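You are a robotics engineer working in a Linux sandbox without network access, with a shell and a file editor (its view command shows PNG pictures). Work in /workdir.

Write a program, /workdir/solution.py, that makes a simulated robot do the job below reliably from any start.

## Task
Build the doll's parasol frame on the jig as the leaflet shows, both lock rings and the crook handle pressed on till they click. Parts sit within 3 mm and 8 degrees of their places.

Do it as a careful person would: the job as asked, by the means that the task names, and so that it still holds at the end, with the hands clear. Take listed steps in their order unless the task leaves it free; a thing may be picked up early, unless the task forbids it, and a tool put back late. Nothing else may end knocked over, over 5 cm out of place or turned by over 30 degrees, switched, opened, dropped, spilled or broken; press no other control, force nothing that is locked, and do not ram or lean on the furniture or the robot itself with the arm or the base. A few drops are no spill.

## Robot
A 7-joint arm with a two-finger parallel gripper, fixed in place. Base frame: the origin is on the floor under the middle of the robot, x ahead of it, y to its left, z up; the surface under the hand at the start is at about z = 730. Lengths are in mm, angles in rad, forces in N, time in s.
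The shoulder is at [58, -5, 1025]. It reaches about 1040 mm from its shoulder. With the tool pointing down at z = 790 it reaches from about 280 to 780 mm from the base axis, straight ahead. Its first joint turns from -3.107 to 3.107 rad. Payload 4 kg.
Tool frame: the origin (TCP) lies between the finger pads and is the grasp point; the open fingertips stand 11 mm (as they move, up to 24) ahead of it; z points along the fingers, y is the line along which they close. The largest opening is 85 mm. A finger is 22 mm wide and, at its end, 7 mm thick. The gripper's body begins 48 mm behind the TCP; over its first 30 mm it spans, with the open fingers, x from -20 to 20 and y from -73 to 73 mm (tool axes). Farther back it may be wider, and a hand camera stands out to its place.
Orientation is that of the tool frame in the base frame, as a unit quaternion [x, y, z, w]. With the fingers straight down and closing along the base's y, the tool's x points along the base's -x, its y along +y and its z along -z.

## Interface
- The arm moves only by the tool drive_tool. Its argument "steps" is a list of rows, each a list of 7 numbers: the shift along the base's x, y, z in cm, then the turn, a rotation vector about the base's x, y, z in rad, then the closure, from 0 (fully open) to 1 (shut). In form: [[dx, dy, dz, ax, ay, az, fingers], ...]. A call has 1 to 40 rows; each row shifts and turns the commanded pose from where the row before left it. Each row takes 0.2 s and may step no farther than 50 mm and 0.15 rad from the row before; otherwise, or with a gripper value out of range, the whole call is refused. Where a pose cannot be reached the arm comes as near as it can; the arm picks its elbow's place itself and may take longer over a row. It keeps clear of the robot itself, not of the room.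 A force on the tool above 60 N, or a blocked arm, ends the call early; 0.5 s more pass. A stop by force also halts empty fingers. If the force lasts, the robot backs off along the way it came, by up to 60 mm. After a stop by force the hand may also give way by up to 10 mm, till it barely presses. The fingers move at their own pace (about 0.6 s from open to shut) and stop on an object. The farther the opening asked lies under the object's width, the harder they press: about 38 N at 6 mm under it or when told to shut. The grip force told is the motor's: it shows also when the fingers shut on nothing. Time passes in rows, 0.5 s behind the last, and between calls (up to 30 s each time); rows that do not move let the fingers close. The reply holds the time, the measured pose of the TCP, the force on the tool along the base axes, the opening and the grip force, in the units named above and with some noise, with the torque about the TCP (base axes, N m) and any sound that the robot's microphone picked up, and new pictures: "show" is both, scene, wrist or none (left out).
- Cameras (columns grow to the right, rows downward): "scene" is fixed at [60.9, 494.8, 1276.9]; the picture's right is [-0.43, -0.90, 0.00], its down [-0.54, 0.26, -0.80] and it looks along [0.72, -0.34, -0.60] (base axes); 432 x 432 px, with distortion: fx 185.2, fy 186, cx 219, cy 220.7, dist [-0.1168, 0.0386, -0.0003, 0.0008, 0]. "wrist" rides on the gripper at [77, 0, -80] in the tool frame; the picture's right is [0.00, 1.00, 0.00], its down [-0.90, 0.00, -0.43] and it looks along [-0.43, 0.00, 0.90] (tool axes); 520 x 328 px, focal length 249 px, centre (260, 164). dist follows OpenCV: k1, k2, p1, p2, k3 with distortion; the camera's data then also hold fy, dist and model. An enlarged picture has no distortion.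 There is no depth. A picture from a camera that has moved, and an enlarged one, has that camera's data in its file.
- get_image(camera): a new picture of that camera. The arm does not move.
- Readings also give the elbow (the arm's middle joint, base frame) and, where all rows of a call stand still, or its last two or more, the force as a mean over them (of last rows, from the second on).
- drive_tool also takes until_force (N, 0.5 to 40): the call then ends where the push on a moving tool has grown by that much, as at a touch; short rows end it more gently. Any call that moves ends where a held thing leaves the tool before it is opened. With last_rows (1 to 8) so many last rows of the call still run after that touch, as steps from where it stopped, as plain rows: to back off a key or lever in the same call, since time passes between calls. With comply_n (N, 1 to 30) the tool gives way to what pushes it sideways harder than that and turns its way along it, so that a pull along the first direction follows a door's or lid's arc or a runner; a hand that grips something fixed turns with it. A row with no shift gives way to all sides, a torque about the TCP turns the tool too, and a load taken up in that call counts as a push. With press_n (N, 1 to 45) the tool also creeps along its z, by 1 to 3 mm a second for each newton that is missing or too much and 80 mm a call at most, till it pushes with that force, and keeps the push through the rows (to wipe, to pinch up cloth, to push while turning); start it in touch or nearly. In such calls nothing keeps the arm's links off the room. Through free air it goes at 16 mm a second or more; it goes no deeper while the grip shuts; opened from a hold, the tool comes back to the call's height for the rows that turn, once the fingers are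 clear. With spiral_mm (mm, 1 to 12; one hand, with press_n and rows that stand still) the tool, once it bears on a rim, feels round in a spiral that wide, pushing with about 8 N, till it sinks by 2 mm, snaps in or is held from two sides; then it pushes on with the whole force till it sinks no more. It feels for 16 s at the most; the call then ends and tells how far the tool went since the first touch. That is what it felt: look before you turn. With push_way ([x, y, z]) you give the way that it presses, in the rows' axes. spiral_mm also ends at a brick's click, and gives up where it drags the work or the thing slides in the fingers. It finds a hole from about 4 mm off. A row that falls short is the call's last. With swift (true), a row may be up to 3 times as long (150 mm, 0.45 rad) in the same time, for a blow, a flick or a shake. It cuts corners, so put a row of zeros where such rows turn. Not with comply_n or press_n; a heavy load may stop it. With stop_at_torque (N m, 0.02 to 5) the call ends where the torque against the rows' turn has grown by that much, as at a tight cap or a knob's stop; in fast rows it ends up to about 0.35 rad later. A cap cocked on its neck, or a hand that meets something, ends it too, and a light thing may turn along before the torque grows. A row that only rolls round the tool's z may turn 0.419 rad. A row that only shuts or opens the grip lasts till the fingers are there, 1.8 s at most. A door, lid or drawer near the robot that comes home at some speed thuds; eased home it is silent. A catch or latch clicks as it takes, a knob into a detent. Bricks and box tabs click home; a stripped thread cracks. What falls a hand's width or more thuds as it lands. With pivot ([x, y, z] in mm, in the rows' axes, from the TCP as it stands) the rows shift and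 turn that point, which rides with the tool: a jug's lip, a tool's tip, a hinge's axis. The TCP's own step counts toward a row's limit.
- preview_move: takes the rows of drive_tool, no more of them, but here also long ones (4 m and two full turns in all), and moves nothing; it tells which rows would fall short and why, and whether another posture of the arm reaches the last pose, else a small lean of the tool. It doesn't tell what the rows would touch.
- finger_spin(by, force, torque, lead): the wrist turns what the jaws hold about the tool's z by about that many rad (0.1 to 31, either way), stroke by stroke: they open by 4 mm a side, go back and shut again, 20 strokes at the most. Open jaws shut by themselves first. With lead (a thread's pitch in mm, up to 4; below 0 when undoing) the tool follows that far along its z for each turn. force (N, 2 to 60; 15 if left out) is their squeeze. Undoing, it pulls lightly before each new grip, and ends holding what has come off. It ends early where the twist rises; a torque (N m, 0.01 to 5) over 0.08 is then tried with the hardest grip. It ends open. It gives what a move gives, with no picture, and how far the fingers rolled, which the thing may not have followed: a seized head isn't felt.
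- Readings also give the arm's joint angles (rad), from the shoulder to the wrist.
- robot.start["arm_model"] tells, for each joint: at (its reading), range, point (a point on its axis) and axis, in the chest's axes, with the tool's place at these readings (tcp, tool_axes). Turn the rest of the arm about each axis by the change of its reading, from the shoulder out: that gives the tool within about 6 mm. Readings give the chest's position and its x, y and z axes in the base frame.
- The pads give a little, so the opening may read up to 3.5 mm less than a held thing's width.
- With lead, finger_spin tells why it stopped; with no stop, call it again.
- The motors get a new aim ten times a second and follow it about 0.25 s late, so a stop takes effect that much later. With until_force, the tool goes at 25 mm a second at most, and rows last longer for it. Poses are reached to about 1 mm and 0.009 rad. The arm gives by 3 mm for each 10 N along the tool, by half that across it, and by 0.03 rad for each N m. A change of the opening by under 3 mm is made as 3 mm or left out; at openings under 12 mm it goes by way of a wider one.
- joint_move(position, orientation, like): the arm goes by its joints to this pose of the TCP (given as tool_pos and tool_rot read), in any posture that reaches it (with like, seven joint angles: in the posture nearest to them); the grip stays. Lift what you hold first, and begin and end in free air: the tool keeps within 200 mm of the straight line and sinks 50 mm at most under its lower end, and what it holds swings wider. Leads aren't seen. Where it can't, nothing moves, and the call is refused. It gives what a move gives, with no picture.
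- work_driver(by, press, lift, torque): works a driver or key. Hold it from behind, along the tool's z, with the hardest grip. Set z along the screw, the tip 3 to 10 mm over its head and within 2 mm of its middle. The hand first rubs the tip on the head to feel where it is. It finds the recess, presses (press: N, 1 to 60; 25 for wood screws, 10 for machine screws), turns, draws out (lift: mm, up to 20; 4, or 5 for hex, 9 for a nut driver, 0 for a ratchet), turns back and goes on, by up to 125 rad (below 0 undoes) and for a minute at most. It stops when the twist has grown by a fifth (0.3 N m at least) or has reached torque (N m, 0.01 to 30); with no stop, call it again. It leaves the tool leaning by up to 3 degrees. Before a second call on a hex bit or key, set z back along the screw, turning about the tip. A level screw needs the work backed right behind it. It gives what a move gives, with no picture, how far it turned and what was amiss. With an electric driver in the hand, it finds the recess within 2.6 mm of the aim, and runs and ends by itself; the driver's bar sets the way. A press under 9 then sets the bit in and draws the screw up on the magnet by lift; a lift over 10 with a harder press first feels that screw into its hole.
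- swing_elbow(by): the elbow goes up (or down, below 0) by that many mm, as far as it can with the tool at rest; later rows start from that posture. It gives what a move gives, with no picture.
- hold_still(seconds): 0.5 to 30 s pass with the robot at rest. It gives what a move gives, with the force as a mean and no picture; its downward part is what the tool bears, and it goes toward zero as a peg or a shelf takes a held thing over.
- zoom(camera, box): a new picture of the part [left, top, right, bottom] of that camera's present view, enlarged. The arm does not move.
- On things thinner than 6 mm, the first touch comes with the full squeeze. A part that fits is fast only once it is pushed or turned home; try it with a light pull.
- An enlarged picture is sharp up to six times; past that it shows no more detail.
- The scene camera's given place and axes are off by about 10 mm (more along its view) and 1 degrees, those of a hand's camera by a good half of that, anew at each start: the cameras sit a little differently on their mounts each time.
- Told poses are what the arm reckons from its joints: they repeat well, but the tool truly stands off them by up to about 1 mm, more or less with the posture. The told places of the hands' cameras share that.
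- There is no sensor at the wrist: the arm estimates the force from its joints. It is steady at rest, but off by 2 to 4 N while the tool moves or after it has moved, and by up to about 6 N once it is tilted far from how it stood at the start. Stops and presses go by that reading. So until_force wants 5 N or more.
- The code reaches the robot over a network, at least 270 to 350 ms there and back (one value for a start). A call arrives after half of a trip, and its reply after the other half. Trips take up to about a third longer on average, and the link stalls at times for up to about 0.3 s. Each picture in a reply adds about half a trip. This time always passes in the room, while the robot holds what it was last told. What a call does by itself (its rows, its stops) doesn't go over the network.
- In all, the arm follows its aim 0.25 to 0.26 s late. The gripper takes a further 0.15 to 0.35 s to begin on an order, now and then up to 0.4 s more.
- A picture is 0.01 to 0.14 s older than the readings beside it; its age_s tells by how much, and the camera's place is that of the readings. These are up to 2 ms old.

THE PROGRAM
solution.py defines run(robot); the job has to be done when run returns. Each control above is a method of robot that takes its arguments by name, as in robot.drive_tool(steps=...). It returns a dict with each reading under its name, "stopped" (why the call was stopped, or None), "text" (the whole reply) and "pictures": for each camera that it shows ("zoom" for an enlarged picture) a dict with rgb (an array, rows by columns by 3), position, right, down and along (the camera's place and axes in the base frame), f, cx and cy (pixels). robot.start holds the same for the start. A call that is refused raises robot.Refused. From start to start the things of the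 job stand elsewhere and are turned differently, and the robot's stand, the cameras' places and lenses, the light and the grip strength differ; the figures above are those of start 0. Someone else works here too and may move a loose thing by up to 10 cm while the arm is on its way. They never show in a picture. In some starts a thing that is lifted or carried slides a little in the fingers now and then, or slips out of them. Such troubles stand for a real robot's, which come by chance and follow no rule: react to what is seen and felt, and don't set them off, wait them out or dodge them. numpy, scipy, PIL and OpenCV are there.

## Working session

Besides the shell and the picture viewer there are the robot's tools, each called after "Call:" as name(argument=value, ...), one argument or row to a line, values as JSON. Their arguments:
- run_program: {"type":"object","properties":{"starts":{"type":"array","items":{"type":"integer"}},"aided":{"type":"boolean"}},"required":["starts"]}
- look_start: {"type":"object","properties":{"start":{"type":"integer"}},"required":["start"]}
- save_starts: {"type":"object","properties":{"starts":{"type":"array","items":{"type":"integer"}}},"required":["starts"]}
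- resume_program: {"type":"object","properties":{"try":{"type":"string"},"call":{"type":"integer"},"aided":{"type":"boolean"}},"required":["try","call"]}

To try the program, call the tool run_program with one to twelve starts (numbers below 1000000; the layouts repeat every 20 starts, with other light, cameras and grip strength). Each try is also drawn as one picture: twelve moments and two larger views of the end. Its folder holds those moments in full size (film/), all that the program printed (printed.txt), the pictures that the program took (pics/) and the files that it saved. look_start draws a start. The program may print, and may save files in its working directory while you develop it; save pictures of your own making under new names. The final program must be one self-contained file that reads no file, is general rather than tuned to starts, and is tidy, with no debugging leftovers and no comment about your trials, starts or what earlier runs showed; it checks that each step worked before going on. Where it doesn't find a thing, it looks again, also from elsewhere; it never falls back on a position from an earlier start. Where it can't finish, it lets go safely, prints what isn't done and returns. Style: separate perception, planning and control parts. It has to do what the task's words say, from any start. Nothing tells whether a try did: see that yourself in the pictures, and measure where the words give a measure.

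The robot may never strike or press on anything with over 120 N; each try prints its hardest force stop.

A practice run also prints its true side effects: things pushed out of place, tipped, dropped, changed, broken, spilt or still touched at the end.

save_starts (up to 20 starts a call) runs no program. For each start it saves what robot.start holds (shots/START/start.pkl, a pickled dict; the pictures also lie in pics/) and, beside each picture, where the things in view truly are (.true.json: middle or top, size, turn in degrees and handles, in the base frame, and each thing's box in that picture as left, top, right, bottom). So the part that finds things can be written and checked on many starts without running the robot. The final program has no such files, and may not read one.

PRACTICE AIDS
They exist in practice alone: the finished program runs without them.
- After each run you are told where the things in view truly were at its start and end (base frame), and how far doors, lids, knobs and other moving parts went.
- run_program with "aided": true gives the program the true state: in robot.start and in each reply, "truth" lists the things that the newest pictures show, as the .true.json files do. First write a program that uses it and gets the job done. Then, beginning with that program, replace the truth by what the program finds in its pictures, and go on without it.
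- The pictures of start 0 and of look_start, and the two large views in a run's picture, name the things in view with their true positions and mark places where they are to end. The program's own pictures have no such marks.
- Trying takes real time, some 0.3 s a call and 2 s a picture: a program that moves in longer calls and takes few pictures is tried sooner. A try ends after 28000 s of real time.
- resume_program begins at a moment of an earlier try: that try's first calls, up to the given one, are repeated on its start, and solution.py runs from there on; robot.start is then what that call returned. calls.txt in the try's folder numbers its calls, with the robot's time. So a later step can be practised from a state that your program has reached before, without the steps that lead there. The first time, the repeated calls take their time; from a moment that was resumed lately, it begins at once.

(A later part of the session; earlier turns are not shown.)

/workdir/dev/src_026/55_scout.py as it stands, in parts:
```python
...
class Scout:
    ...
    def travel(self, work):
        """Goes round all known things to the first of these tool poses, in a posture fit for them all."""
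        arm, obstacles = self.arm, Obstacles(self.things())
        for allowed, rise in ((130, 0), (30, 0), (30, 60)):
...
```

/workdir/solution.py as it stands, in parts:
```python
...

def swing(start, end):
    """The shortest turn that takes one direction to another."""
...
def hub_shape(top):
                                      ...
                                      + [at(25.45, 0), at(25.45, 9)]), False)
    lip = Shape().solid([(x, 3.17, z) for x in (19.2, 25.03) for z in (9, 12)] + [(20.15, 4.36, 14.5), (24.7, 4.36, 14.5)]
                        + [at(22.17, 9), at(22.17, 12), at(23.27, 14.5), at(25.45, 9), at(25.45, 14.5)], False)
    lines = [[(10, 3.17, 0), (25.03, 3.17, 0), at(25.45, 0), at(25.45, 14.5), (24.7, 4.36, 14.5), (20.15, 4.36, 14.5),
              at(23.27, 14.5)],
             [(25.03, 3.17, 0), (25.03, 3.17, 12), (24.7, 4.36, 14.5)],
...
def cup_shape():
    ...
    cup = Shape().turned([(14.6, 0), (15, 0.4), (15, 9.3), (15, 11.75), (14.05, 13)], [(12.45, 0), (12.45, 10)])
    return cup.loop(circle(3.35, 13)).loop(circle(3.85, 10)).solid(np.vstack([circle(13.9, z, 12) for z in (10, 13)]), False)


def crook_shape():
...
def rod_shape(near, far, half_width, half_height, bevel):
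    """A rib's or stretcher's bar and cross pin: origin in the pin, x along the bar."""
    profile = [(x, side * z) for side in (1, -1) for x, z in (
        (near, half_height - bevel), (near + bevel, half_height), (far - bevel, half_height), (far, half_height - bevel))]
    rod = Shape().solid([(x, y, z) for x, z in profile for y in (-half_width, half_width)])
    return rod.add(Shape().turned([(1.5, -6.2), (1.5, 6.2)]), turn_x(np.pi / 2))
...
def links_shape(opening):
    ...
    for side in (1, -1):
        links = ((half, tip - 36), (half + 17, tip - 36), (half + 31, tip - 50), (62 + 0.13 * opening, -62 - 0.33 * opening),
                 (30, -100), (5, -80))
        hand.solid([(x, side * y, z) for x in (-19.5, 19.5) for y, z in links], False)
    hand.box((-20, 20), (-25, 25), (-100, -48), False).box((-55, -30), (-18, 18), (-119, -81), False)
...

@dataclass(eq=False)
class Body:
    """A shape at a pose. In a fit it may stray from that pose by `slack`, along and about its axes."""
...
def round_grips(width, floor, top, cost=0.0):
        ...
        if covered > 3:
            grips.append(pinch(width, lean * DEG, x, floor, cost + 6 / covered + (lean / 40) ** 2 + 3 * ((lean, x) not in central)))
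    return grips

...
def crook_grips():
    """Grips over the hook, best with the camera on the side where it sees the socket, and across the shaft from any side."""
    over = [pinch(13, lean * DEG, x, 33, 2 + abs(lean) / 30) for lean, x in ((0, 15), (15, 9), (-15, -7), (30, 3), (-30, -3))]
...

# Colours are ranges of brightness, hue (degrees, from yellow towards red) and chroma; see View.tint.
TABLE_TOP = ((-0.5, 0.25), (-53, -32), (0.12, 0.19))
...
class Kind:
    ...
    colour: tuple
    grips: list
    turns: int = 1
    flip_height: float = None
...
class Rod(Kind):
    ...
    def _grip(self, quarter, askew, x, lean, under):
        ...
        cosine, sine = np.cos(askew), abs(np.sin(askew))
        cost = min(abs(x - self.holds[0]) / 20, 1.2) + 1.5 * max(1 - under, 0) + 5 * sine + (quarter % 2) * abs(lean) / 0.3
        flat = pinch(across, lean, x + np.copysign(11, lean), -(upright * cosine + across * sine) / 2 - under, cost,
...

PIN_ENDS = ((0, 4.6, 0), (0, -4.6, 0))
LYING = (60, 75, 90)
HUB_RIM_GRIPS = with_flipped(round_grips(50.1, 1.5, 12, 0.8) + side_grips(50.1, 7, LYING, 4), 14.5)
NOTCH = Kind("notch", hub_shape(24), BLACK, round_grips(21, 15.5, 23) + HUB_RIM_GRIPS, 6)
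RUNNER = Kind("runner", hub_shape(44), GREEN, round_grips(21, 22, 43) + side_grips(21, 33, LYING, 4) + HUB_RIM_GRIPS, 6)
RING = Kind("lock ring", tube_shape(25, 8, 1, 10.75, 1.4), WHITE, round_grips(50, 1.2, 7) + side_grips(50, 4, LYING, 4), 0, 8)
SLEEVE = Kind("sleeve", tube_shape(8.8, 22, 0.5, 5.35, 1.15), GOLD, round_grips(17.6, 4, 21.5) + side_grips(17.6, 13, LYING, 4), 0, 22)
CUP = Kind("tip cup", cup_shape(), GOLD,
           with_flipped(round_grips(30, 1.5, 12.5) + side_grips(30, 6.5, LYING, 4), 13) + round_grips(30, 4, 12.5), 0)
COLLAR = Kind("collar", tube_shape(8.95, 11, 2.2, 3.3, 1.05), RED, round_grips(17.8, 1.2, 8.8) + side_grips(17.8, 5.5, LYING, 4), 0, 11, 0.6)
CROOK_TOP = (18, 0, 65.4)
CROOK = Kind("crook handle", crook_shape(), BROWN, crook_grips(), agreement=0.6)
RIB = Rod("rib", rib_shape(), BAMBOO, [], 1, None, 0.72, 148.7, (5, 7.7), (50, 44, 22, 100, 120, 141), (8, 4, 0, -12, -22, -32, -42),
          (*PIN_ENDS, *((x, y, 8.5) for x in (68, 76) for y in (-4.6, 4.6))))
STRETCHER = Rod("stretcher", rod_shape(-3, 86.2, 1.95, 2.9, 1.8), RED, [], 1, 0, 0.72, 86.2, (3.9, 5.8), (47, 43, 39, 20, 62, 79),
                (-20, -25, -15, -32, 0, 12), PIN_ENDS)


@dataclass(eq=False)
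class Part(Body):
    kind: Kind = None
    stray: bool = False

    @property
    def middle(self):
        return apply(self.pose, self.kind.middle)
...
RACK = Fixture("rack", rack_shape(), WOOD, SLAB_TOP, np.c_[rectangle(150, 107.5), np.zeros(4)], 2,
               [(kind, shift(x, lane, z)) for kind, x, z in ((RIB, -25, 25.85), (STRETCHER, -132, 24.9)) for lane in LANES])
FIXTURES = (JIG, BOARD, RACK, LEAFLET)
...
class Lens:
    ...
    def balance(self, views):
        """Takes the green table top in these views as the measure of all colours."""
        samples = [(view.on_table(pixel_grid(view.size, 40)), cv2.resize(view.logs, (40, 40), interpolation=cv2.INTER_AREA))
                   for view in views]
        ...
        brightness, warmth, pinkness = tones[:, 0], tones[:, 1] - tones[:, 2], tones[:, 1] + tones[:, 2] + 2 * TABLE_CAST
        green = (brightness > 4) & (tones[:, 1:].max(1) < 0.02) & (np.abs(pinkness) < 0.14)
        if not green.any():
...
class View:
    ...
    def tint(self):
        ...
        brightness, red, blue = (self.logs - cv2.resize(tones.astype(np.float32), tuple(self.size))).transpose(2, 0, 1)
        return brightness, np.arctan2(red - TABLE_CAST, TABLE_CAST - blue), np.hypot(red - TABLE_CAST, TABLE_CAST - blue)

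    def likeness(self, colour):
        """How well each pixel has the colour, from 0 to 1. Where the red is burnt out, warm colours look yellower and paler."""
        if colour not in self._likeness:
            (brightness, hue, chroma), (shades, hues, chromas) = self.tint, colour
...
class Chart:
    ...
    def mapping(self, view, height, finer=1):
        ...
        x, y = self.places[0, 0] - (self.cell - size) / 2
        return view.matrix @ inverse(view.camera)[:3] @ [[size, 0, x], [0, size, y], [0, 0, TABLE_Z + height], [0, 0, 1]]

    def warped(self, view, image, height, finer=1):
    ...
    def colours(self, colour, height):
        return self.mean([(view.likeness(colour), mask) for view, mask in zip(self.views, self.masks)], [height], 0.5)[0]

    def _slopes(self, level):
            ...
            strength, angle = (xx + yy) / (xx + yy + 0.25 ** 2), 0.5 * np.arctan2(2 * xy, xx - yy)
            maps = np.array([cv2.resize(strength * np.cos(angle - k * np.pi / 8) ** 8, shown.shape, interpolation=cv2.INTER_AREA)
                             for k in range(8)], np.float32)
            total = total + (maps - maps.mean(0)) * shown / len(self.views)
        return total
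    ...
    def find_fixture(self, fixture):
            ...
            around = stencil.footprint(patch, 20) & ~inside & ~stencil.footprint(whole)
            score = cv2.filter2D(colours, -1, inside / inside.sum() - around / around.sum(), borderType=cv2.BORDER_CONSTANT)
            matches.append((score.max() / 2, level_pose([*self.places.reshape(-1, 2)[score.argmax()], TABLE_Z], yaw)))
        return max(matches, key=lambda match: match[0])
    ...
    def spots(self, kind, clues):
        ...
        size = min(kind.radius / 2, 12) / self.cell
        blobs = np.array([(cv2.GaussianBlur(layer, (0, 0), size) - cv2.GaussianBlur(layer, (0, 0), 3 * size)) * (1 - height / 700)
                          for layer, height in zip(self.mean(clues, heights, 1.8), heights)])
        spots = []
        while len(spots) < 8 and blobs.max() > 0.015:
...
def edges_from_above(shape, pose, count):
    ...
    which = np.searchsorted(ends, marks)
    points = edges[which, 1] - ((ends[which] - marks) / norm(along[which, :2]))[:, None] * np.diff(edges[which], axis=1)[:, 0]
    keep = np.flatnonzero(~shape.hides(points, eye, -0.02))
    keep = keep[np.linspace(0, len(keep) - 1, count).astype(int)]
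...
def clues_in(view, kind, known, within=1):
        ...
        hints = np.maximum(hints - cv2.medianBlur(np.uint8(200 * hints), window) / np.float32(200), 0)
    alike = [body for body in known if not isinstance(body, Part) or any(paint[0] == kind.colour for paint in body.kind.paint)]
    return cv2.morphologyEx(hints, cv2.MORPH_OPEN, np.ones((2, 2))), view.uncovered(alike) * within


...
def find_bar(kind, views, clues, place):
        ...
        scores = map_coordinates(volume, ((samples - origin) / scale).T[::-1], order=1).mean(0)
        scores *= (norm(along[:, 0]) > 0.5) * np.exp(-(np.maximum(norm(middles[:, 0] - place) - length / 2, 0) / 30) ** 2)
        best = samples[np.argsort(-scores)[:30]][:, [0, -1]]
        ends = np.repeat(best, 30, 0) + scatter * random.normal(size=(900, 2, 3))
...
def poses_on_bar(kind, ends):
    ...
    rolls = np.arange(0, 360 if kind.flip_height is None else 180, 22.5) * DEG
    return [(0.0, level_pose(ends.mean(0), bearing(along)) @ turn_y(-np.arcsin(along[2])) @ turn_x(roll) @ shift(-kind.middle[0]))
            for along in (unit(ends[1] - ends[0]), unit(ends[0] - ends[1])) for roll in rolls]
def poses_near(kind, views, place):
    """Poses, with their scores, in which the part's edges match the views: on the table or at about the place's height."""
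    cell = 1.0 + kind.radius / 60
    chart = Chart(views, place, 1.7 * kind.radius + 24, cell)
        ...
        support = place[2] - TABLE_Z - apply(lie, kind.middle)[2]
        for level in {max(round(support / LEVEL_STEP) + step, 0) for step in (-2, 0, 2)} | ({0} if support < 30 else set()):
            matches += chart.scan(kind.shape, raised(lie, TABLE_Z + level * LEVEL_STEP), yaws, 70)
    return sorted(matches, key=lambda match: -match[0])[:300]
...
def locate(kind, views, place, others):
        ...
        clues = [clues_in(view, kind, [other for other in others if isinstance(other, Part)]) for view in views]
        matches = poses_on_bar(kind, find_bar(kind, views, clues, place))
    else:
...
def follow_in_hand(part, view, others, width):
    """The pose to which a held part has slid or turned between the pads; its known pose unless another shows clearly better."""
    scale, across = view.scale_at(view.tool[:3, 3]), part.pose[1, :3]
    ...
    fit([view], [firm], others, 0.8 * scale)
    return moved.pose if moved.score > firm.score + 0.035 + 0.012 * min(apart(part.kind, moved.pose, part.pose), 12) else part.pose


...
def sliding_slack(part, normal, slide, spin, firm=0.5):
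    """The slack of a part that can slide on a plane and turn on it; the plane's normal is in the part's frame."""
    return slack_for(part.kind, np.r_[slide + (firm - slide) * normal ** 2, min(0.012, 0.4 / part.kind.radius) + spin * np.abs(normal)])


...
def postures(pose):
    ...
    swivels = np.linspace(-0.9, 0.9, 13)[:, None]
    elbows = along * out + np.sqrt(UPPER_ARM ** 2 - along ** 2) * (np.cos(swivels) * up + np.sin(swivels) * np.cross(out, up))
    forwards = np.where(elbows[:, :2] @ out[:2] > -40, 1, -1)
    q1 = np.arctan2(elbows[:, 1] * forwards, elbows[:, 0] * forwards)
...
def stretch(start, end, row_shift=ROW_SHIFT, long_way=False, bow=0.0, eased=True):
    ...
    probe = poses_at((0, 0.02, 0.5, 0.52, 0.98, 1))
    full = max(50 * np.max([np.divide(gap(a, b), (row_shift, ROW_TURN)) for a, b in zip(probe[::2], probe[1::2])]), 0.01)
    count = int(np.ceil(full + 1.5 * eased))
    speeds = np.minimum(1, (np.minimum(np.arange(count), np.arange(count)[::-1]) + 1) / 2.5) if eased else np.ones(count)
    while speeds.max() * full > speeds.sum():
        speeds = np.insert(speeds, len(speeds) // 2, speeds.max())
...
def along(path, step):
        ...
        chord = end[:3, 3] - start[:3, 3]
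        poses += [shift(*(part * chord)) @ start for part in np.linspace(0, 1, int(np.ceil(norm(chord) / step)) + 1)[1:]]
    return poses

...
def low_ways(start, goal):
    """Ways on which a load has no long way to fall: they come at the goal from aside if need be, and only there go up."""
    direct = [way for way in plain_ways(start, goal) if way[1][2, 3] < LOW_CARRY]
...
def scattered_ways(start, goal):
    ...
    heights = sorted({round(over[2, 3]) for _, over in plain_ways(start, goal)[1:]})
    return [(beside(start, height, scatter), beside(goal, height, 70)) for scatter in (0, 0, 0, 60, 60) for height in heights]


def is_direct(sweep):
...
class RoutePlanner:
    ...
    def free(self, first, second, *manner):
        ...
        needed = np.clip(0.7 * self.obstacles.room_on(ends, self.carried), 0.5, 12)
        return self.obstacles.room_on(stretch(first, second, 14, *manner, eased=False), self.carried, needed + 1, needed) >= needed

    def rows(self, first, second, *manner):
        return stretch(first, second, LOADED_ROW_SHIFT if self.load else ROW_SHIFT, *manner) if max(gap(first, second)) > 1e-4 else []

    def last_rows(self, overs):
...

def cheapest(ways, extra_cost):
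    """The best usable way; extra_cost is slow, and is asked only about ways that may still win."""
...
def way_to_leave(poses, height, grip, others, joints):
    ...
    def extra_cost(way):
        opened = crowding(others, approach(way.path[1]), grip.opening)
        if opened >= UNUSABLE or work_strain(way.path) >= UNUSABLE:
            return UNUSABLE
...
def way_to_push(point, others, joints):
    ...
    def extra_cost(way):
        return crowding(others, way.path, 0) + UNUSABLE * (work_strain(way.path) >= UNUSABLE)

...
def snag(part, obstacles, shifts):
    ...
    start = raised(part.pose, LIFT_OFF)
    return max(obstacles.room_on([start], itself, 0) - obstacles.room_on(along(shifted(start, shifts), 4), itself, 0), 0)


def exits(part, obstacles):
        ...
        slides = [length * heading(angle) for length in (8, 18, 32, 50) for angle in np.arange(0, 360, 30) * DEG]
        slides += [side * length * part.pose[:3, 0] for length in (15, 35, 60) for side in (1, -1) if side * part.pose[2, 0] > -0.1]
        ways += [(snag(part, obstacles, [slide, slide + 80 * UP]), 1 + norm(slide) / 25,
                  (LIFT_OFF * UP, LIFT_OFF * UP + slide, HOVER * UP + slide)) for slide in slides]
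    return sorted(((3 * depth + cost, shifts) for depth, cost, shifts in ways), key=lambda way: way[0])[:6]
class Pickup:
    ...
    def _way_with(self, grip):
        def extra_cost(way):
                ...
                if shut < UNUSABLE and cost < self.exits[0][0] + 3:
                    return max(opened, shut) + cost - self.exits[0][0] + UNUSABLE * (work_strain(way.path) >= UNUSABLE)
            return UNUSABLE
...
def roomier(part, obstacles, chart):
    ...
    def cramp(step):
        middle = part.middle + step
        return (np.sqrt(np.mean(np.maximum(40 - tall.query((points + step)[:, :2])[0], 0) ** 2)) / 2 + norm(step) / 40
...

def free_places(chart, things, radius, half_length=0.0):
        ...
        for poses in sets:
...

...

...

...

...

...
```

```bash
cd /workdir && dev/ed.sh <<'E'
# ---------- models
between(M,'''    lip = Shape().solid([(x, 3.17, z)''','''    lines = [[''','''    lip = Shape().solid([(x, 3.17, z) for x in (19.2, 25.03) for z in (9, 12)]
                        + [(20.15, 4.36, 14.5), (24.7, 4.36, 14.5)]
                        + [at(22.17, 9), at(22.17, 12), at(23.27, 14.5), at(25.45, 9), at(25.45, 14.5)], False)
''')
sub(M,'''    return cup.loop(circle(3.35, 13)).loop(circle(3.85, 10)).solid(np.vstack([circle(13.9, z, 12) for z in (10, 13)]), False)
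''','''    cup.loop(circle(3.35, 13)).loop(circle(3.85, 10))
    return cup.solid(np.vstack([circle(13.9, z, 12) for z in (10, 13)]), False)
''')
between(M,'''    profile = [(x, side * z) for side in (1, -1) for x, z in (''','''    rod = Shape().solid(''','''    shoulder = half_height - bevel
    top = (near, shoulder), (near + bevel, half_height), (far - bevel, half_height), (far, shoulder)
    profile = [(x, side * z) for side in (1, -1) for x, z in top]
''')
between(M,'''        links = ((half, tip - 36)''','''        hand.solid([(x, side * y, z)''','''        links = ((half, tip - 36), (half + 17, tip - 36), (half + 31, tip - 50),
                 (62 + 0.13 * opening, -62 - 0.33 * opening), (30, -100), (5, -80))
''')
sub(M,'''            grips.append(pinch(width, lean * DEG, x, floor, cost + 6 / covered + (lean / 40) ** 2 + 3 * ((lean, x) not in central)))
''','''            extra = 6 / covered + (lean / 40) ** 2 + 3 * ((lean, x) not in central)
            grips.append(pinch(width, lean * DEG, x, floor, cost + extra))
''')
between(M,'''    """Grips over the hook, best''','''# Colours are ranges''','''    """Grips over the hook, best with the camera where it sees the socket, and across the shaft from any side."""
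    over = [pinch(13, lean * DEG, x, 33, 2 + abs(lean) / 30)
            for lean, x in ((0, 15), (15, 9), (-15, -7), (30, 3), (-30, -3))]
    over += [over[0].moved(shift(18, 0, 41) @ turn_y(angle * DEG) @ shift(-18, 0, -41), cost=4)
             for angle in (-90, -45, 45, 90)]
    slanting = [pinch(13, lean * DEG, 22 * np.cos(lean * DEG) - 5.6, 2, 2) for lean in (45, 52)]
    across = [replace(grip, firm=False).moved(turn_z(spin))
              for grip in with_reversed(slanting, 0.3) + side_grips(13, 13, (70, 90, 110), 4)
              for spin in np.arange(0, 360, 15) * DEG]
    return with_reversed(over, -2.3) + across


''')
between(M,'''        cost = min(abs(x - self.holds[0]) / 20''','''PIN_ENDS''','''        width, height = across * cosine + upright * sine, upright * cosine + across * sine
        cost = (min(abs(x - self.holds[0]) / 20, 1.2) + 1.5 * max(1 - under, 0) + 5 * sine
                + (quarter % 2) * abs(lean) / 0.3)
        flat = pinch(across, lean, x + np.copysign(11, lean), -height / 2 - under, cost, 7.0 if quarter % 2 else 12.0)
        flat = flat.moved(turn_x(quarter * np.pi / 2))
        return Grip(turn_x(askew) @ flat.pose, width, cost, flat.play,
                    settled=flat if askew else None, sink=1.5 * (under <= 0))


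''')
between(M,'''PIN_ENDS = ((0''','''@dataclass(eq=False)
class Part''','''PIN_ENDS = ((0, 4.6, 0), (0, -4.6, 0))
CLIP_WINGS = tuple((x, y, 8.5) for x in (68, 76) for y in (-4.6, 4.6))
CROOK_TOP = (18, 0, 65.4)
LYING = (60, 75, 90)
HUB_RIM_GRIPS = with_flipped(round_grips(50.1, 1.5, 12, 0.8) + side_grips(50.1, 7, LYING, 4), 14.5)
CUP_GRIPS = with_flipped(round_grips(30, 1.5, 12.5) + side_grips(30, 6.5, LYING, 4), 13) + round_grips(30, 4, 12.5)

NOTCH = Kind("notch", hub_shape(24), BLACK, round_grips(21, 15.5, 23) + HUB_RIM_GRIPS, turns=6)
RUNNER = Kind("runner", hub_shape(44), GREEN,
              round_grips(21, 22, 43) + side_grips(21, 33, LYING, 4) + HUB_RIM_GRIPS, turns=6)
RING = Kind("lock ring", tube_shape(25, 8, 1, 10.75, 1.4), WHITE,
            round_grips(50, 1.2, 7) + side_grips(50, 4, LYING, 4), turns=0, flip_height=8)
SLEEVE = Kind("sleeve", tube_shape(8.8, 22, 0.5, 5.35, 1.15), GOLD,
              round_grips(17.6, 4, 21.5) + side_grips(17.6, 13, LYING, 4), turns=0, flip_height=22)
CUP = Kind("tip cup", cup_shape(), GOLD, CUP_GRIPS, turns=0)
COLLAR = Kind("collar", tube_shape(8.95, 11, 2.2, 3.3, 1.05), RED,
              round_grips(17.8, 1.2, 8.8) + side_grips(17.8, 5.5, LYING, 4), turns=0, flip_height=11, agreement=0.6)
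CROOK = Kind("crook handle", crook_shape(), BROWN, crook_grips(), agreement=0.6)
RIB = Rod("rib", rib_shape(), BAMBOO, agreement=0.72, tip=148.7, section=(5, 7.7),
          holds=(50, 44, 22, 100, 120, 141), leans=(8, 4, 0, -12, -22, -32, -42), brass=PIN_ENDS + CLIP_WINGS)
STRETCHER = Rod("stretcher", rod_shape(-3, 86.2, 1.95, 2.9, 1.8), RED, flip_height=0, agreement=0.72, tip=86.2,
                section=(3.9, 5.8), holds=(47, 43, 39, 20, 62, 79), leans=(-20, -25, -15, -32, 0, 12), brass=PIN_ENDS)


''')
sub(M,'''    grips: list
    turns: int = 1''','''    grips: list = ()
    turns: int = 1''')
sub(M,'''               [(kind, shift(x, lane, z)) for kind, x, z in ((RIB, -25, 25.85), (STRETCHER, -132, 24.9)) for lane in LANES])''',
'''               [(RIB, shift(-25, lane, 25.85)) for lane in LANES]
               + [(STRETCHER, shift(-132, lane, 24.9)) for lane in LANES])''')

# ---------- fitting
between(P,'''        samples = [(view.on_table(pixel_grid(view.size, 40))''','''        green = (brightness > 4)''','''        places = np.reshape([view.on_table(pixel_grid(view.size, 40)) for view in views], (-1, 3))
        tones = np.reshape([cv2.resize(view.logs, (40, 40), interpolation=cv2.INTER_AREA) for view in views], (-1, 3))
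        brightness, red, blue = tones.T
        warmth, pinkness = red - blue, red + blue + 2 * TABLE_CAST
''')
sub(P,'''        return brightness, np.arctan2(red - TABLE_CAST, TABLE_CAST - blue), np.hypot(red - TABLE_CAST, TABLE_CAST - blue)
''','''        redness, yellowness = red - TABLE_CAST, TABLE_CAST - blue
        return brightness, np.arctan2(redness, yellowness), np.hypot(redness, yellowness)
''')
sub(P,'''"""How well each pixel has the colour, from 0 to 1. Where the red is burnt out, warm colours look yellower and paler."""''',
'''"""How well each pixel has the colour, from 0 to 1.
        Where the red is burnt out, warm colours look yellower and paler."""''')

# ---------- finding
sub(F,'''        return view.matrix @ inverse(view.camera)[:3] @ [[size, 0, x], [0, size, y], [0, 0, TABLE_Z + height], [0, 0, 1]]
''','''        cells = [[size, 0, x], [0, size, y], [0, 0, TABLE_Z + height], [0, 0, 1]]
        return view.matrix @ inverse(view.camera)[:3] @ cells
''')
sub(F,'''        return self.mean([(view.likeness(colour), mask) for view, mask in zip(self.views, self.masks)], [height], 0.5)[0]
''','''        images = [view.likeness(colour) for view in self.views]
        return self.mean(zip(images, self.masks), [height], 0.5)[0]
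''')
between(F,'''            maps = np.array([cv2.resize(strength''','''            total = total + (maps''','''            fine = [strength * np.cos(angle - k * np.pi / 8) ** 8 for k in range(8)]
            maps = np.array([cv2.resize(each, shown.shape, interpolation=cv2.INTER_AREA) for each in fine], np.float32)
''')
sub(F,'''            score = cv2.filter2D(colours, -1, inside / inside.sum() - around / around.sum(), borderType=cv2.BORDER_CONSTANT)
''','''            kernel = inside / inside.sum() - around / around.sum()
            score = cv2.filter2D(colours, -1, kernel, borderType=cv2.BORDER_CONSTANT)
''')
between(F,'''        blobs = np.array([(cv2.GaussianBlur''','''        spots = []''','''        blobs = np.array([cv2.GaussianBlur(layer, (0, 0), size) - cv2.GaussianBlur(layer, (0, 0), 3 * size)
                          for layer in self.mean(clues, heights, 1.8)]) * (1 - heights[:, None, None] / 700)
''')
sub(F,'''    points = edges[which, 1] - ((ends[which] - marks) / norm(along[which, :2]))[:, None] * np.diff(edges[which], axis=1)[:, 0]
''','''    back = (ends[which] - marks) / norm(along[which, :2])
    points = edges[which, 1] - back[:, None] * np.diff(edges[which], axis=1)[:, 0]
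''')
sub(F,'''    alike = [body for body in known if not isinstance(body, Part) or any(paint[0] == kind.colour for paint in body.kind.paint)]
''','''    alike = [body for body in known
             if not isinstance(body, Part) or any(colour == kind.colour for colour, _, _ in body.kind.paint)]
''')
sub(F,'''        scores *= (norm(along[:, 0]) > 0.5) * np.exp(-(np.maximum(norm(middles[:, 0] - place) - length / 2, 0) / 30) ** 2)
''','''        remoteness = np.maximum(norm(middles[:, 0] - place) - length / 2, 0)
        scores *= (norm(along[:, 0]) > 0.5) * np.exp(-(remoteness / 30) ** 2)
''')
between(F,'''    return [(0.0, level_pose(ends.mean(0)''','''    cell = 1.0 + kind.radius / 60''','''    bars = [level_pose(ends.mean(0), bearing(along)) @ turn_y(-np.arcsin(along[2]))
            for along in (unit(ends[1] - ends[0]), unit(ends[0] - ends[1]))]
    return [bar @ turn_x(roll) @ shift(-kind.middle[0]) for bar in bars for roll in rolls]


def poses_near(kind, views, place):
    """Scores and poses in which the part's edges match the views: on the table or at about the place's height."""
''')
sub(F,'''        matches = poses_on_bar(kind, find_bar(kind, views, clues, place))''','''        matches = [(0.0, pose) for pose in poses_on_bar(kind, find_bar(kind, views, clues, place))]''')
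sub(F,'''        for level in {max(round(support / LEVEL_STEP) + step, 0) for step in (-2, 0, 2)} | ({0} if support < 30 else set()):
''','''        levels = {max(round(support / LEVEL_STEP) + step, 0) for step in (-2, 0, 2)}
        for level in levels | {0} if support < 30 else levels:
''')
sub(F,'''"""The pose to which a held part has slid or turned between the pads; its known pose unless another shows clearly better."""''',
'''"""The pose to which a held part has slid or turned between the pads:
    its known pose, unless another one shows clearly better."""''')
sub(F,'''    return moved.pose if moved.score > firm.score + 0.035 + 0.012 * min(apart(part.kind, moved.pose, part.pose), 12) else part.pose
''','''    doubt = 0.035 + 0.012 * min(apart(part.kind, moved.pose, part.pose), 12)
    return moved.pose if moved.score > firm.score + doubt else part.pose
''')
sub(F,'''    return slack_for(part.kind, np.r_[slide + (firm - slide) * normal ** 2, min(0.012, 0.4 / part.kind.radius) + spin * np.abs(normal)])
''','''    rocking = min(0.012, 0.4 / part.kind.radius)
    return slack_for(part.kind, np.r_[slide + (firm - slide) * normal ** 2, rocking + spin * np.abs(normal)])
''')

# ---------- motion
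sub(O,'''    elbows = along * out + np.sqrt(UPPER_ARM ** 2 - along ** 2) * (np.cos(swivels) * up + np.sin(swivels) * np.cross(out, up))
''','''    outwards = np.cos(swivels) * up + np.sin(swivels) * np.cross(out, up)
    elbows = along * out + np.sqrt(UPPER_ARM ** 2 - along ** 2) * outwards
''')
between(O,'''    full = max(50 * np.max(''','''    while speeds.max()''','''    paces = [np.divide(gap(a, b), (row_shift, ROW_TURN)) for a, b in zip(probe[::2], probe[1::2])]
    full = max(50 * np.max(paces), 0.01)
    rows = np.arange(int(np.ceil(full + 1.5 * eased)))
    speeds = np.minimum(1, (np.minimum(rows, rows[::-1]) + 1) / 2.5) if eased else np.ones(len(rows))
''')
sub(O,'''        poses += [shift(*(part * chord)) @ start for part in np.linspace(0, 1, int(np.ceil(norm(chord) / step)) + 1)[1:]]
''','''        parts = np.linspace(0, 1, int(np.ceil(norm(chord) / step)) + 1)[1:]
        poses += [shift(*(part * chord)) @ start for part in parts]
''')
sub(O,'''"""Ways on which a load has no long way to fall: they come at the goal from aside if need be, and only there go up."""''',
'''"""Ways on which a load can't fall far: they come at the goal from aside if need be, and only there go up."""''')
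sub(O,'''    return [(beside(start, height, scatter), beside(goal, height, 70)) for scatter in (0, 0, 0, 60, 60) for height in heights]
''','''    return [(beside(start, height, scatter), beside(goal, height, 70))
            for scatter in (0, 0, 0, 60, 60) for height in heights]
''')
sub(O,'''        return self.obstacles.room_on(stretch(first, second, 14, *manner, eased=False), self.carried, needed + 1, needed) >= needed
''','''        path = stretch(first, second, 14, *manner, eased=False)
        return self.obstacles.room_on(path, self.carried, needed + 1, needed) >= needed
''')
sub(O,'''        return stretch(first, second, LOADED_ROW_SHIFT if self.load else ROW_SHIFT, *manner) if max(gap(first, second)) > 1e-4 else []
''','''        row_shift = LOADED_ROW_SHIFT if self.load else ROW_SHIFT
        return stretch(first, second, row_shift, *manner) if max(gap(first, second)) > 1e-4 else []
''')

# ---------- handling
sub(H,'''    return max(obstacles.room_on([start], itself, 0) - obstacles.room_on(along(shifted(start, shifts), 4), itself, 0), 0)
''','''    path = along(shifted(start, shifts), 4)
    return max(obstacles.room_on([start], itself, 0) - obstacles.room_on(path, itself, 0), 0)
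''')
sub(H,'''        slides += [side * length * part.pose[:3, 0] for length in (15, 35, 60) for side in (1, -1) if side * part.pose[2, 0] > -0.1]
''','''        slides += [side * length * part.pose[:3, 0]
                   for length in (15, 35, 60) for side in (1, -1) if side * part.pose[2, 0] > -0.1]
''')
between(H,'''        return (np.sqrt(np.mean(np.maximum(40 - tall''','''def free_places''','''        hemmed_in = np.sqrt(np.mean(np.maximum(40 - tall.query((points + step)[:, :2])[0], 0) ** 2))
        near_edge = max(90 - chart.inland(middle[None])[0], 0)
        hard_to_reach = max(abs(norm((middle - SHOULDER)[:2]) - 490) - 150, 0)
        return hemmed_in / 2 + norm(step) / 40 + near_edge / 8 + hard_to_reach / 12

    steps = [length * heading(angle) for length in (14, 28, 45, 70) for angle in np.arange(0, 360, 15) * DEG]
    free = (step for step in sorted(steps, key=cramp) if snag(part, obstacles, [step]) < 0.7)
    return [(cramp(step), step) for step in itertools.islice(free, 8)]


def plan_drag(part, others, joints, chart):
    """How the shut fingertips, pressed on a part, can drag it to where it has more room.
    The way's pose is where the part ends."""
    obstacles, itself, points = Obstacles(others), Obstacles([part]), apply(part.pose, skin(part.shape))
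    tops = [point for point, near in zip(points, KDTree(points[:, :2]).query_ball_point(points[:, :2], 12))
            if point[2] > points[near, 2].max() - 0.5]
    steps, sides, ways = roomier(part, obstacles, chart), np.arange(0, 360, 30) * DEG, []
    for top, side, lean, aside in itertools.product(tops[::len(tops) // 8 + 1], sides, (0, 25), (0, 4, -4)):
        tool = shift(*top) @ tool_axes(side, lean * DEG) @ shift(-10 * np.sign(lean), aside, -fingertip(0))
        cost, posture = easiest_posture(tool, joints)
        if cost < UNUSABLE and (crowding(obstacles, [raised(tool, -1)], 0)
                                + crowding(itself, [raised(tool, 3)], 0) < UNUSABLE):
            cost += lean / 12 + abs(aside) / 4 + norm((top - part.middle)[:2]) / 30
            for cramp, step in steps:
                path = [raised(tool, HOVER), tool, shift(*step) @ tool]
                ways.append(Way(None, shift(*step) @ part.pose, path, posture, cost + cramp))

    def extra_cost(way):
        return crowding(obstacles, [*way.path, raised(way.path[-1], HOVER)], 0) + unreachable(way)

    return cheapest(ways, extra_cost)


''')
sub(H,'''def cheapest(ways, extra_cost):''','''def unreachable(way):
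    """What it costs if no posture gets through the way's path."""
    return UNUSABLE * (work_strain(way.path) >= UNUSABLE)


def cheapest(ways, extra_cost):''')
sub(H,"if opened >= UNUSABLE or work_strain(way.path) >= UNUSABLE:","if opened >= UNUSABLE or unreachable(way):")
sub(H,"return crowding(others, way.path, 0) + UNUSABLE * (work_strain(way.path) >= UNUSABLE)","return crowding(others, way.path, 0) + unreachable(way)")
sub(H,"cost - self.exits[0][0] + UNUSABLE * (work_strain(way.path) >= UNUSABLE)","cost - self.exits[0][0] + unreachable(way)")
sub(H,'''        room = np.min([chart.read(rooms, places + x * heading(yaw)[:2]) for x in np.linspace(-half_length, half_length, 7)], 0)
''','''        room = np.min([chart.read(rooms, places + x * heading(yaw)[:2])
                       for x in np.linspace(-half_length, half_length, 7)], 0)
''')
sub(H,'''                place = body.pose @ level_pose(point + fixture.level * UP, bearing(end - start) - np.pi / 2) @ shift(25 - rod.tip)
''','''                edge = body.pose @ level_pose(point + fixture.level * UP, bearing(end - start) - np.pi / 2)
                place = edge @ shift(25 - rod.tip)
''')
sub(H,'''    free = free_places(chart, things, 35, kind.radius) if isinstance(kind, Rod) else free_places(chart, things, kind.radius + 25)
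''','''    radius, half_length = (35, kind.radius) if isinstance(kind, Rod) else (kind.radius + 25, 0.0)
    free = free_places(chart, things, radius, half_length)
''')
sub(H,'''        cost = abs(slant) / 15 + 12 * (farther - 1) + sum(6 * max(0, 1 - abs(wrap(azimuth - other)) / 1.5) for other in avoid)
''','''        cost = abs(slant) / 15 + 12 * (farther - 1)
        cost += sum(6 * max(0, 1 - abs(wrap(azimuth - other)) / 1.5) for other in avoid)
''')
sub(H,'''        return cost + 1.5 * any(body.shape.clearance(apply(inverse(body.pose), sight), 15).min() < 12 for body in obstacles.bodies)
''','''        return cost + 1.5 * any(body.shape.clearance(apply(inverse(body.pose), sight), 15).min() < 12
                                for body in obstacles.bodies)
''')

# ---------- arm
between(A,'''            quaternion = Rotation.from_matrix''','''            except self.robot.Refused:
                return False''','''            place, quaternion = pose[:3, 3].tolist(), Rotation.from_matrix(pose[:3, :3]).as_quat().tolist()
            try:
                self._note(self.robot.joint_move(position=place, orientation=quaternion, like=like.tolist()))
''')

# ---------- scout
sub(S,'''"""Goes round all known things to the first of these tool poses, in a posture fit for them all, if there is a way."""''',
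'''"""Goes round all known things to the first of these tool poses, in a posture fit for them all.
        Tells whether there was a way."""''')
sub(S,'''        middle = (points.min(0) + points.max(0)) / 2
        for _ in range(3):
            pose = plan_view(middle, distance, elevation, Obstacles(self.things()), self.arm.joints, self.carried(), side, avoid)
''','''        middle, obstacles = (points.min(0) + points.max(0)) / 2, Obstacles(self.things())
        for _ in range(3):
            pose = plan_view(middle, distance, elevation, obstacles, self.arm.joints, self.carried(), side, avoid)
''')
sub(S,'''            self.travel([shift(*(radius * heading(side) + (TABLE_Z + 420) * UP)) @ tool_axes(side + np.pi / 2, -25 * DEG)])
''','''            place = radius * heading(side) + (TABLE_Z + 420) * UP
            self.travel([shift(*place) @ tool_axes(side + np.pi / 2, -25 * DEG)])
''')
sub(S,'''            found = {fixture: self.chart.find_fixture(fixture) for fixture in FIXTURES}
            found = {fixture: Body(fixture.shape, pose) for fixture, (score, pose) in found.items() if score > FIXTURE_SCORE}
''','''            matches = [(fixture, *self.chart.find_fixture(fixture)) for fixture in FIXTURES]
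            found = {fixture: Body(fixture.shape, pose) for fixture, score, pose in matches if score > FIXTURE_SCORE}
''')
sub(S,'''        self.jig.pose = self.jig.pose @ turn_z(SIXTH * round(wrap(yaw_of(found[BOARD].pose) - yaw_of(self.jig.pose)) / SIXTH))
''','''        self.jig.pose = nearest_sixth(self.jig.pose, found[BOARD].pose)
''')
sub(S,'''        pose = chart.find_fixture(JIG)[1]
        return pose @ turn_z(SIXTH * round(wrap(yaw_of(self.jig.pose) - yaw_of(pose)) / SIXTH))
''','''        return nearest_sixth(chart.find_fixture(JIG)[1], self.jig.pose)
''')
sub(G,'''def swing(start, end):''','''def nearest_sixth(pose, other):
    """The pose turned by whole sixths of a turn, so that it points as nearly as it can like the other one."""
    return pose @ turn_z(SIXTH * round(wrap(yaw_of(other) - yaw_of(pose)) / SIXTH))


def swing(start, end):''')
sub(S,'''"""Looks at the jig and follows it, with all that is on it, if it has been pushed. Returns views lined up with it."""''',
'''"""Looks at the jig and follows it, with all that is on it, if it has been pushed.
        Returns views that are lined up with it."""''')
sub(S,'''        return [kind for kind, count in KIT.items() for _ in range(count - sum(part.kind is kind for part in self.parts))]
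''','''        known = [part.kind for part in self.parts]
        return [kind for kind, count in KIT.items() for _ in range(count - known.count(kind))]
''')
sub(S,'''"""Looks closely at the places where the chart shows the colours of missing parts: first those near a given place,
        last those that have been looked at in vain."""''','''"""Looks closely at the places where the chart shows the colours of missing parts:
        first those near a given place, last those that have been looked at in vain."""''')
sub(S,'''                if self.identify(kind, find_bar(kind, chart.views, clues, place) if isinstance(kind, Rod) else place[None]):
''','''                points = find_bar(kind, chart.views, clues, place) if isinstance(kind, Rod) else place[None]
                if self.identify(kind, points):
''')
sub(S,'''"""Close views of a part at these points (its middle, or a rod's two ends), from other sides than the earlier ones."""''',
'''"""Close views of a part at these points (its middle, or a rod's ends), from other sides than earlier ones."""''')
sub(S,'''        if part is None or any(other.kind is part.kind and apart(part.kind, part.pose, other.pose) < 3 for other in self.parts):
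''','''        if part is None or any(other.kind is part.kind and apart(part.kind, part.pose, other.pose) < 3
                               for other in self.parts):
''')
between(S,'''        kind = part.kind
        seen = Part(''','''    def review(''','''        kind = part.kind
        slack = slack_for(kind, (1, 1, 1.5, 0.02, 0.6 / kind.radius, 1.2 / kind.radius))
        seen = Part(part.shape, pose, slack, kind=kind)
        worth = judge(seen, views, self.things(part), 2)
        return worth > kind.agreement and apart(kind, seen.pose, pose) < 3.5, seen.pose

''')
sub(S,'''"""The part as close views show it at or near its pose, if they do. A likely pose is kept unless they speak against it."""''',
'''"""The part as close views show it at or near its pose, if they do.
        A likely pose is kept unless they speak against it."""''')

# ---------- job
sub(J,'''        if arm.drive(along([hover, tool], 5)[1:] + [tool], until_force=TOUCH) and gap(arm.pose, tool)[0] > 2 + 2 * grip.sink:
''','''        touched = arm.drive(along([hover, tool], 5)[1:] + [tool], until_force=TOUCH)
        if touched and gap(arm.pose, tool)[0] > 2 + 2 * grip.sink:
''')
sub(J,'''        arm.drive(along([arm.aim, end @ inverse(start) @ arm.aim], 4), press_n=LIGHT_TOUCH, push_way=[0, 0, -1], until_force=2 * TOUCH)
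''','''        stroke = along([arm.aim, end @ inverse(start) @ arm.aim], 4)
        arm.drive(stroke, press_n=LIGHT_TOUCH, push_way=[0, 0, -1], until_force=2 * TOUCH)
''')
between(J,'''        arm, obstacles = self.arm, Obstacles(self.things())
        goals = approach''','''    def resting_places(self''','''        arm, obstacles, hand = self.arm, Obstacles(self.things()), hand_bodies(self.arm.opening)
        goals = approach(arm.aim)[0], arm.aim @ shift(z=-HOVER)
        arm.move(max(goals, key=lambda goal: obstacles.room_on(along([arm.aim, goal], 4), hand, 0)), 15)

''')
sub(J,'''"""Sets the held part down, in one of the preferred poses or where else it can be taken anew, and sees how it lies."""''',
'''"""Sets the held part down, in a preferred pose or where else it can be taken anew, and sees how it lies."""''')
sub(J,'''        places = [([place @ leaning for place in places], None) for places in free_places(self.chart, others, 3 * RING.radius)]
''','''        free = free_places(self.chart, others, 3 * RING.radius)
        places = [([place @ leaning for place in places], None) for places in free]
''')
sub(J,'''    return [Step(kind, turn_z(k * SIXTH) @ shift(PIN_RADIUS, 0, z) @ turn_y(slope), 22.0, (7,), NEARLY_SEATED) for k in range(6)]
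''','''    place = shift(PIN_RADIUS, 0, z) @ turn_y(slope)
    return [Step(kind, turn_z(k * SIXTH) @ place, 22.0, (7,), NEARLY_SEATED) for k in range(6)]
''')
sub(J,'''"""The poses in which a part fills the step's place, that of the leaflet first. A rod's pin follows its hub's slot."""''',
'''"""The poses in which a part fills the step's place, that of the leaflet first.
        A rod's pin follows its hub's slot."""''')
sub(J,'''"""Pushes down, harder each time, until there has been a click. As the fingers may slide, they ease off where they end."""''',
'''"""Pushes down, harder each time, until there has been a click.
        As the fingers may slide, they ease off where they end."""''')
sub(J,'''"""Sees whether parts have got to their places already, and presses one home that sits there but hasn't clicked."""''',
'''"""Sees whether parts have got to their places already; presses one home that is there but hasn't clicked."""''')
sub(J,'''                places = [other for other in self.left if other.kind is step.kind]
                self.done.update({other: part for other in places if apart(part.kind, part.pose, self.goals(other)[0]) < 3})
''','''                for other in self.left:
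                    if other.kind is part.kind and apart(part.kind, part.pose, self.goals(other)[0]) < 3:
                        self.done[other] = part
''')
E
./build.sh; python3 dev/undef.py solution.py | grep -v "unused local"; awk 'length>120 {print FILENAME":"FNR": "$0}' src/*.py
python3 - <<'E'
import glob,numpy as np
def load(d):
    g={'__name__':'m'}; import sys,types; m=types.ModuleType('m'); sys.modules['m']=m
    exec(compile(''.join(open(f).read() for f in sorted(glob.glob(d+'/*.py'))),d,'exec'),m.__dict__); return m
a,b=load('/workdir/dev/src_041'),load('/workdir/src')
for ka,kb in zip(a.KIT,b.KIT):
    assert np.allclose(ka.shape.edges,kb.shape.edges) and np.allclose(ka.shape.corners,kb.shape.corners)
    for at in ('turns','flip_height','agreement','colour','tip','section','holds','leans','brass'): assert getattr(ka,at,0)==getattr(kb,at,0),(ka.name,at)
    for T in (np.eye(4),a.turn_x(0.5),a.turn_x(1.7)):
        ga,gb=ka.grips_at(T),kb.grips_at(T); assert len(ga)==len(gb)
        for x,y in zip(ga,gb):
            assert np.allclose(x.pose,y.pose) and np.allclose([x.width,x.cost,x.play,x.sink,x.firm,x.settled is None],[y.width,y.cost,y.play,y.sink,y.firm,y.settled is None]),ka.name
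for fa,fb in zip(a.FIXTURES,b.FIXTURES):
    assert [k.name for k,_ in fa.holds]==[k.name for k,_ in fb.holds] and all(np.allclose(p[1],q[1]) for p,q in zip(fa.holds,fb.holds))
assert all(np.allclose(s.place,t.place) for s,t in zip(a.LEAFLET_STEPS,b.LEAFLET_STEPS))
assert np.allclose(a.bulk_shape(20).corners,b.bulk_shape(20).corners)
S=a.shift(500,0,900)@a.tool_axes(0.3); E=a.shift(300,300,800)@a.tool_axes(1.3,0.3)
assert np.allclose(a.stretch(S,E),b.stretch(S,E)) and np.allclose(a.postures(S),b.postures(S))
print('same')
E
```

```text
2828 solution.py
unused globals ['run']
unused methods []
same
```

```bash
cd /workdir; cp -r src dev/src_042; ./build.sh dev/hooks.py
```

```text
2952 solution.py
```

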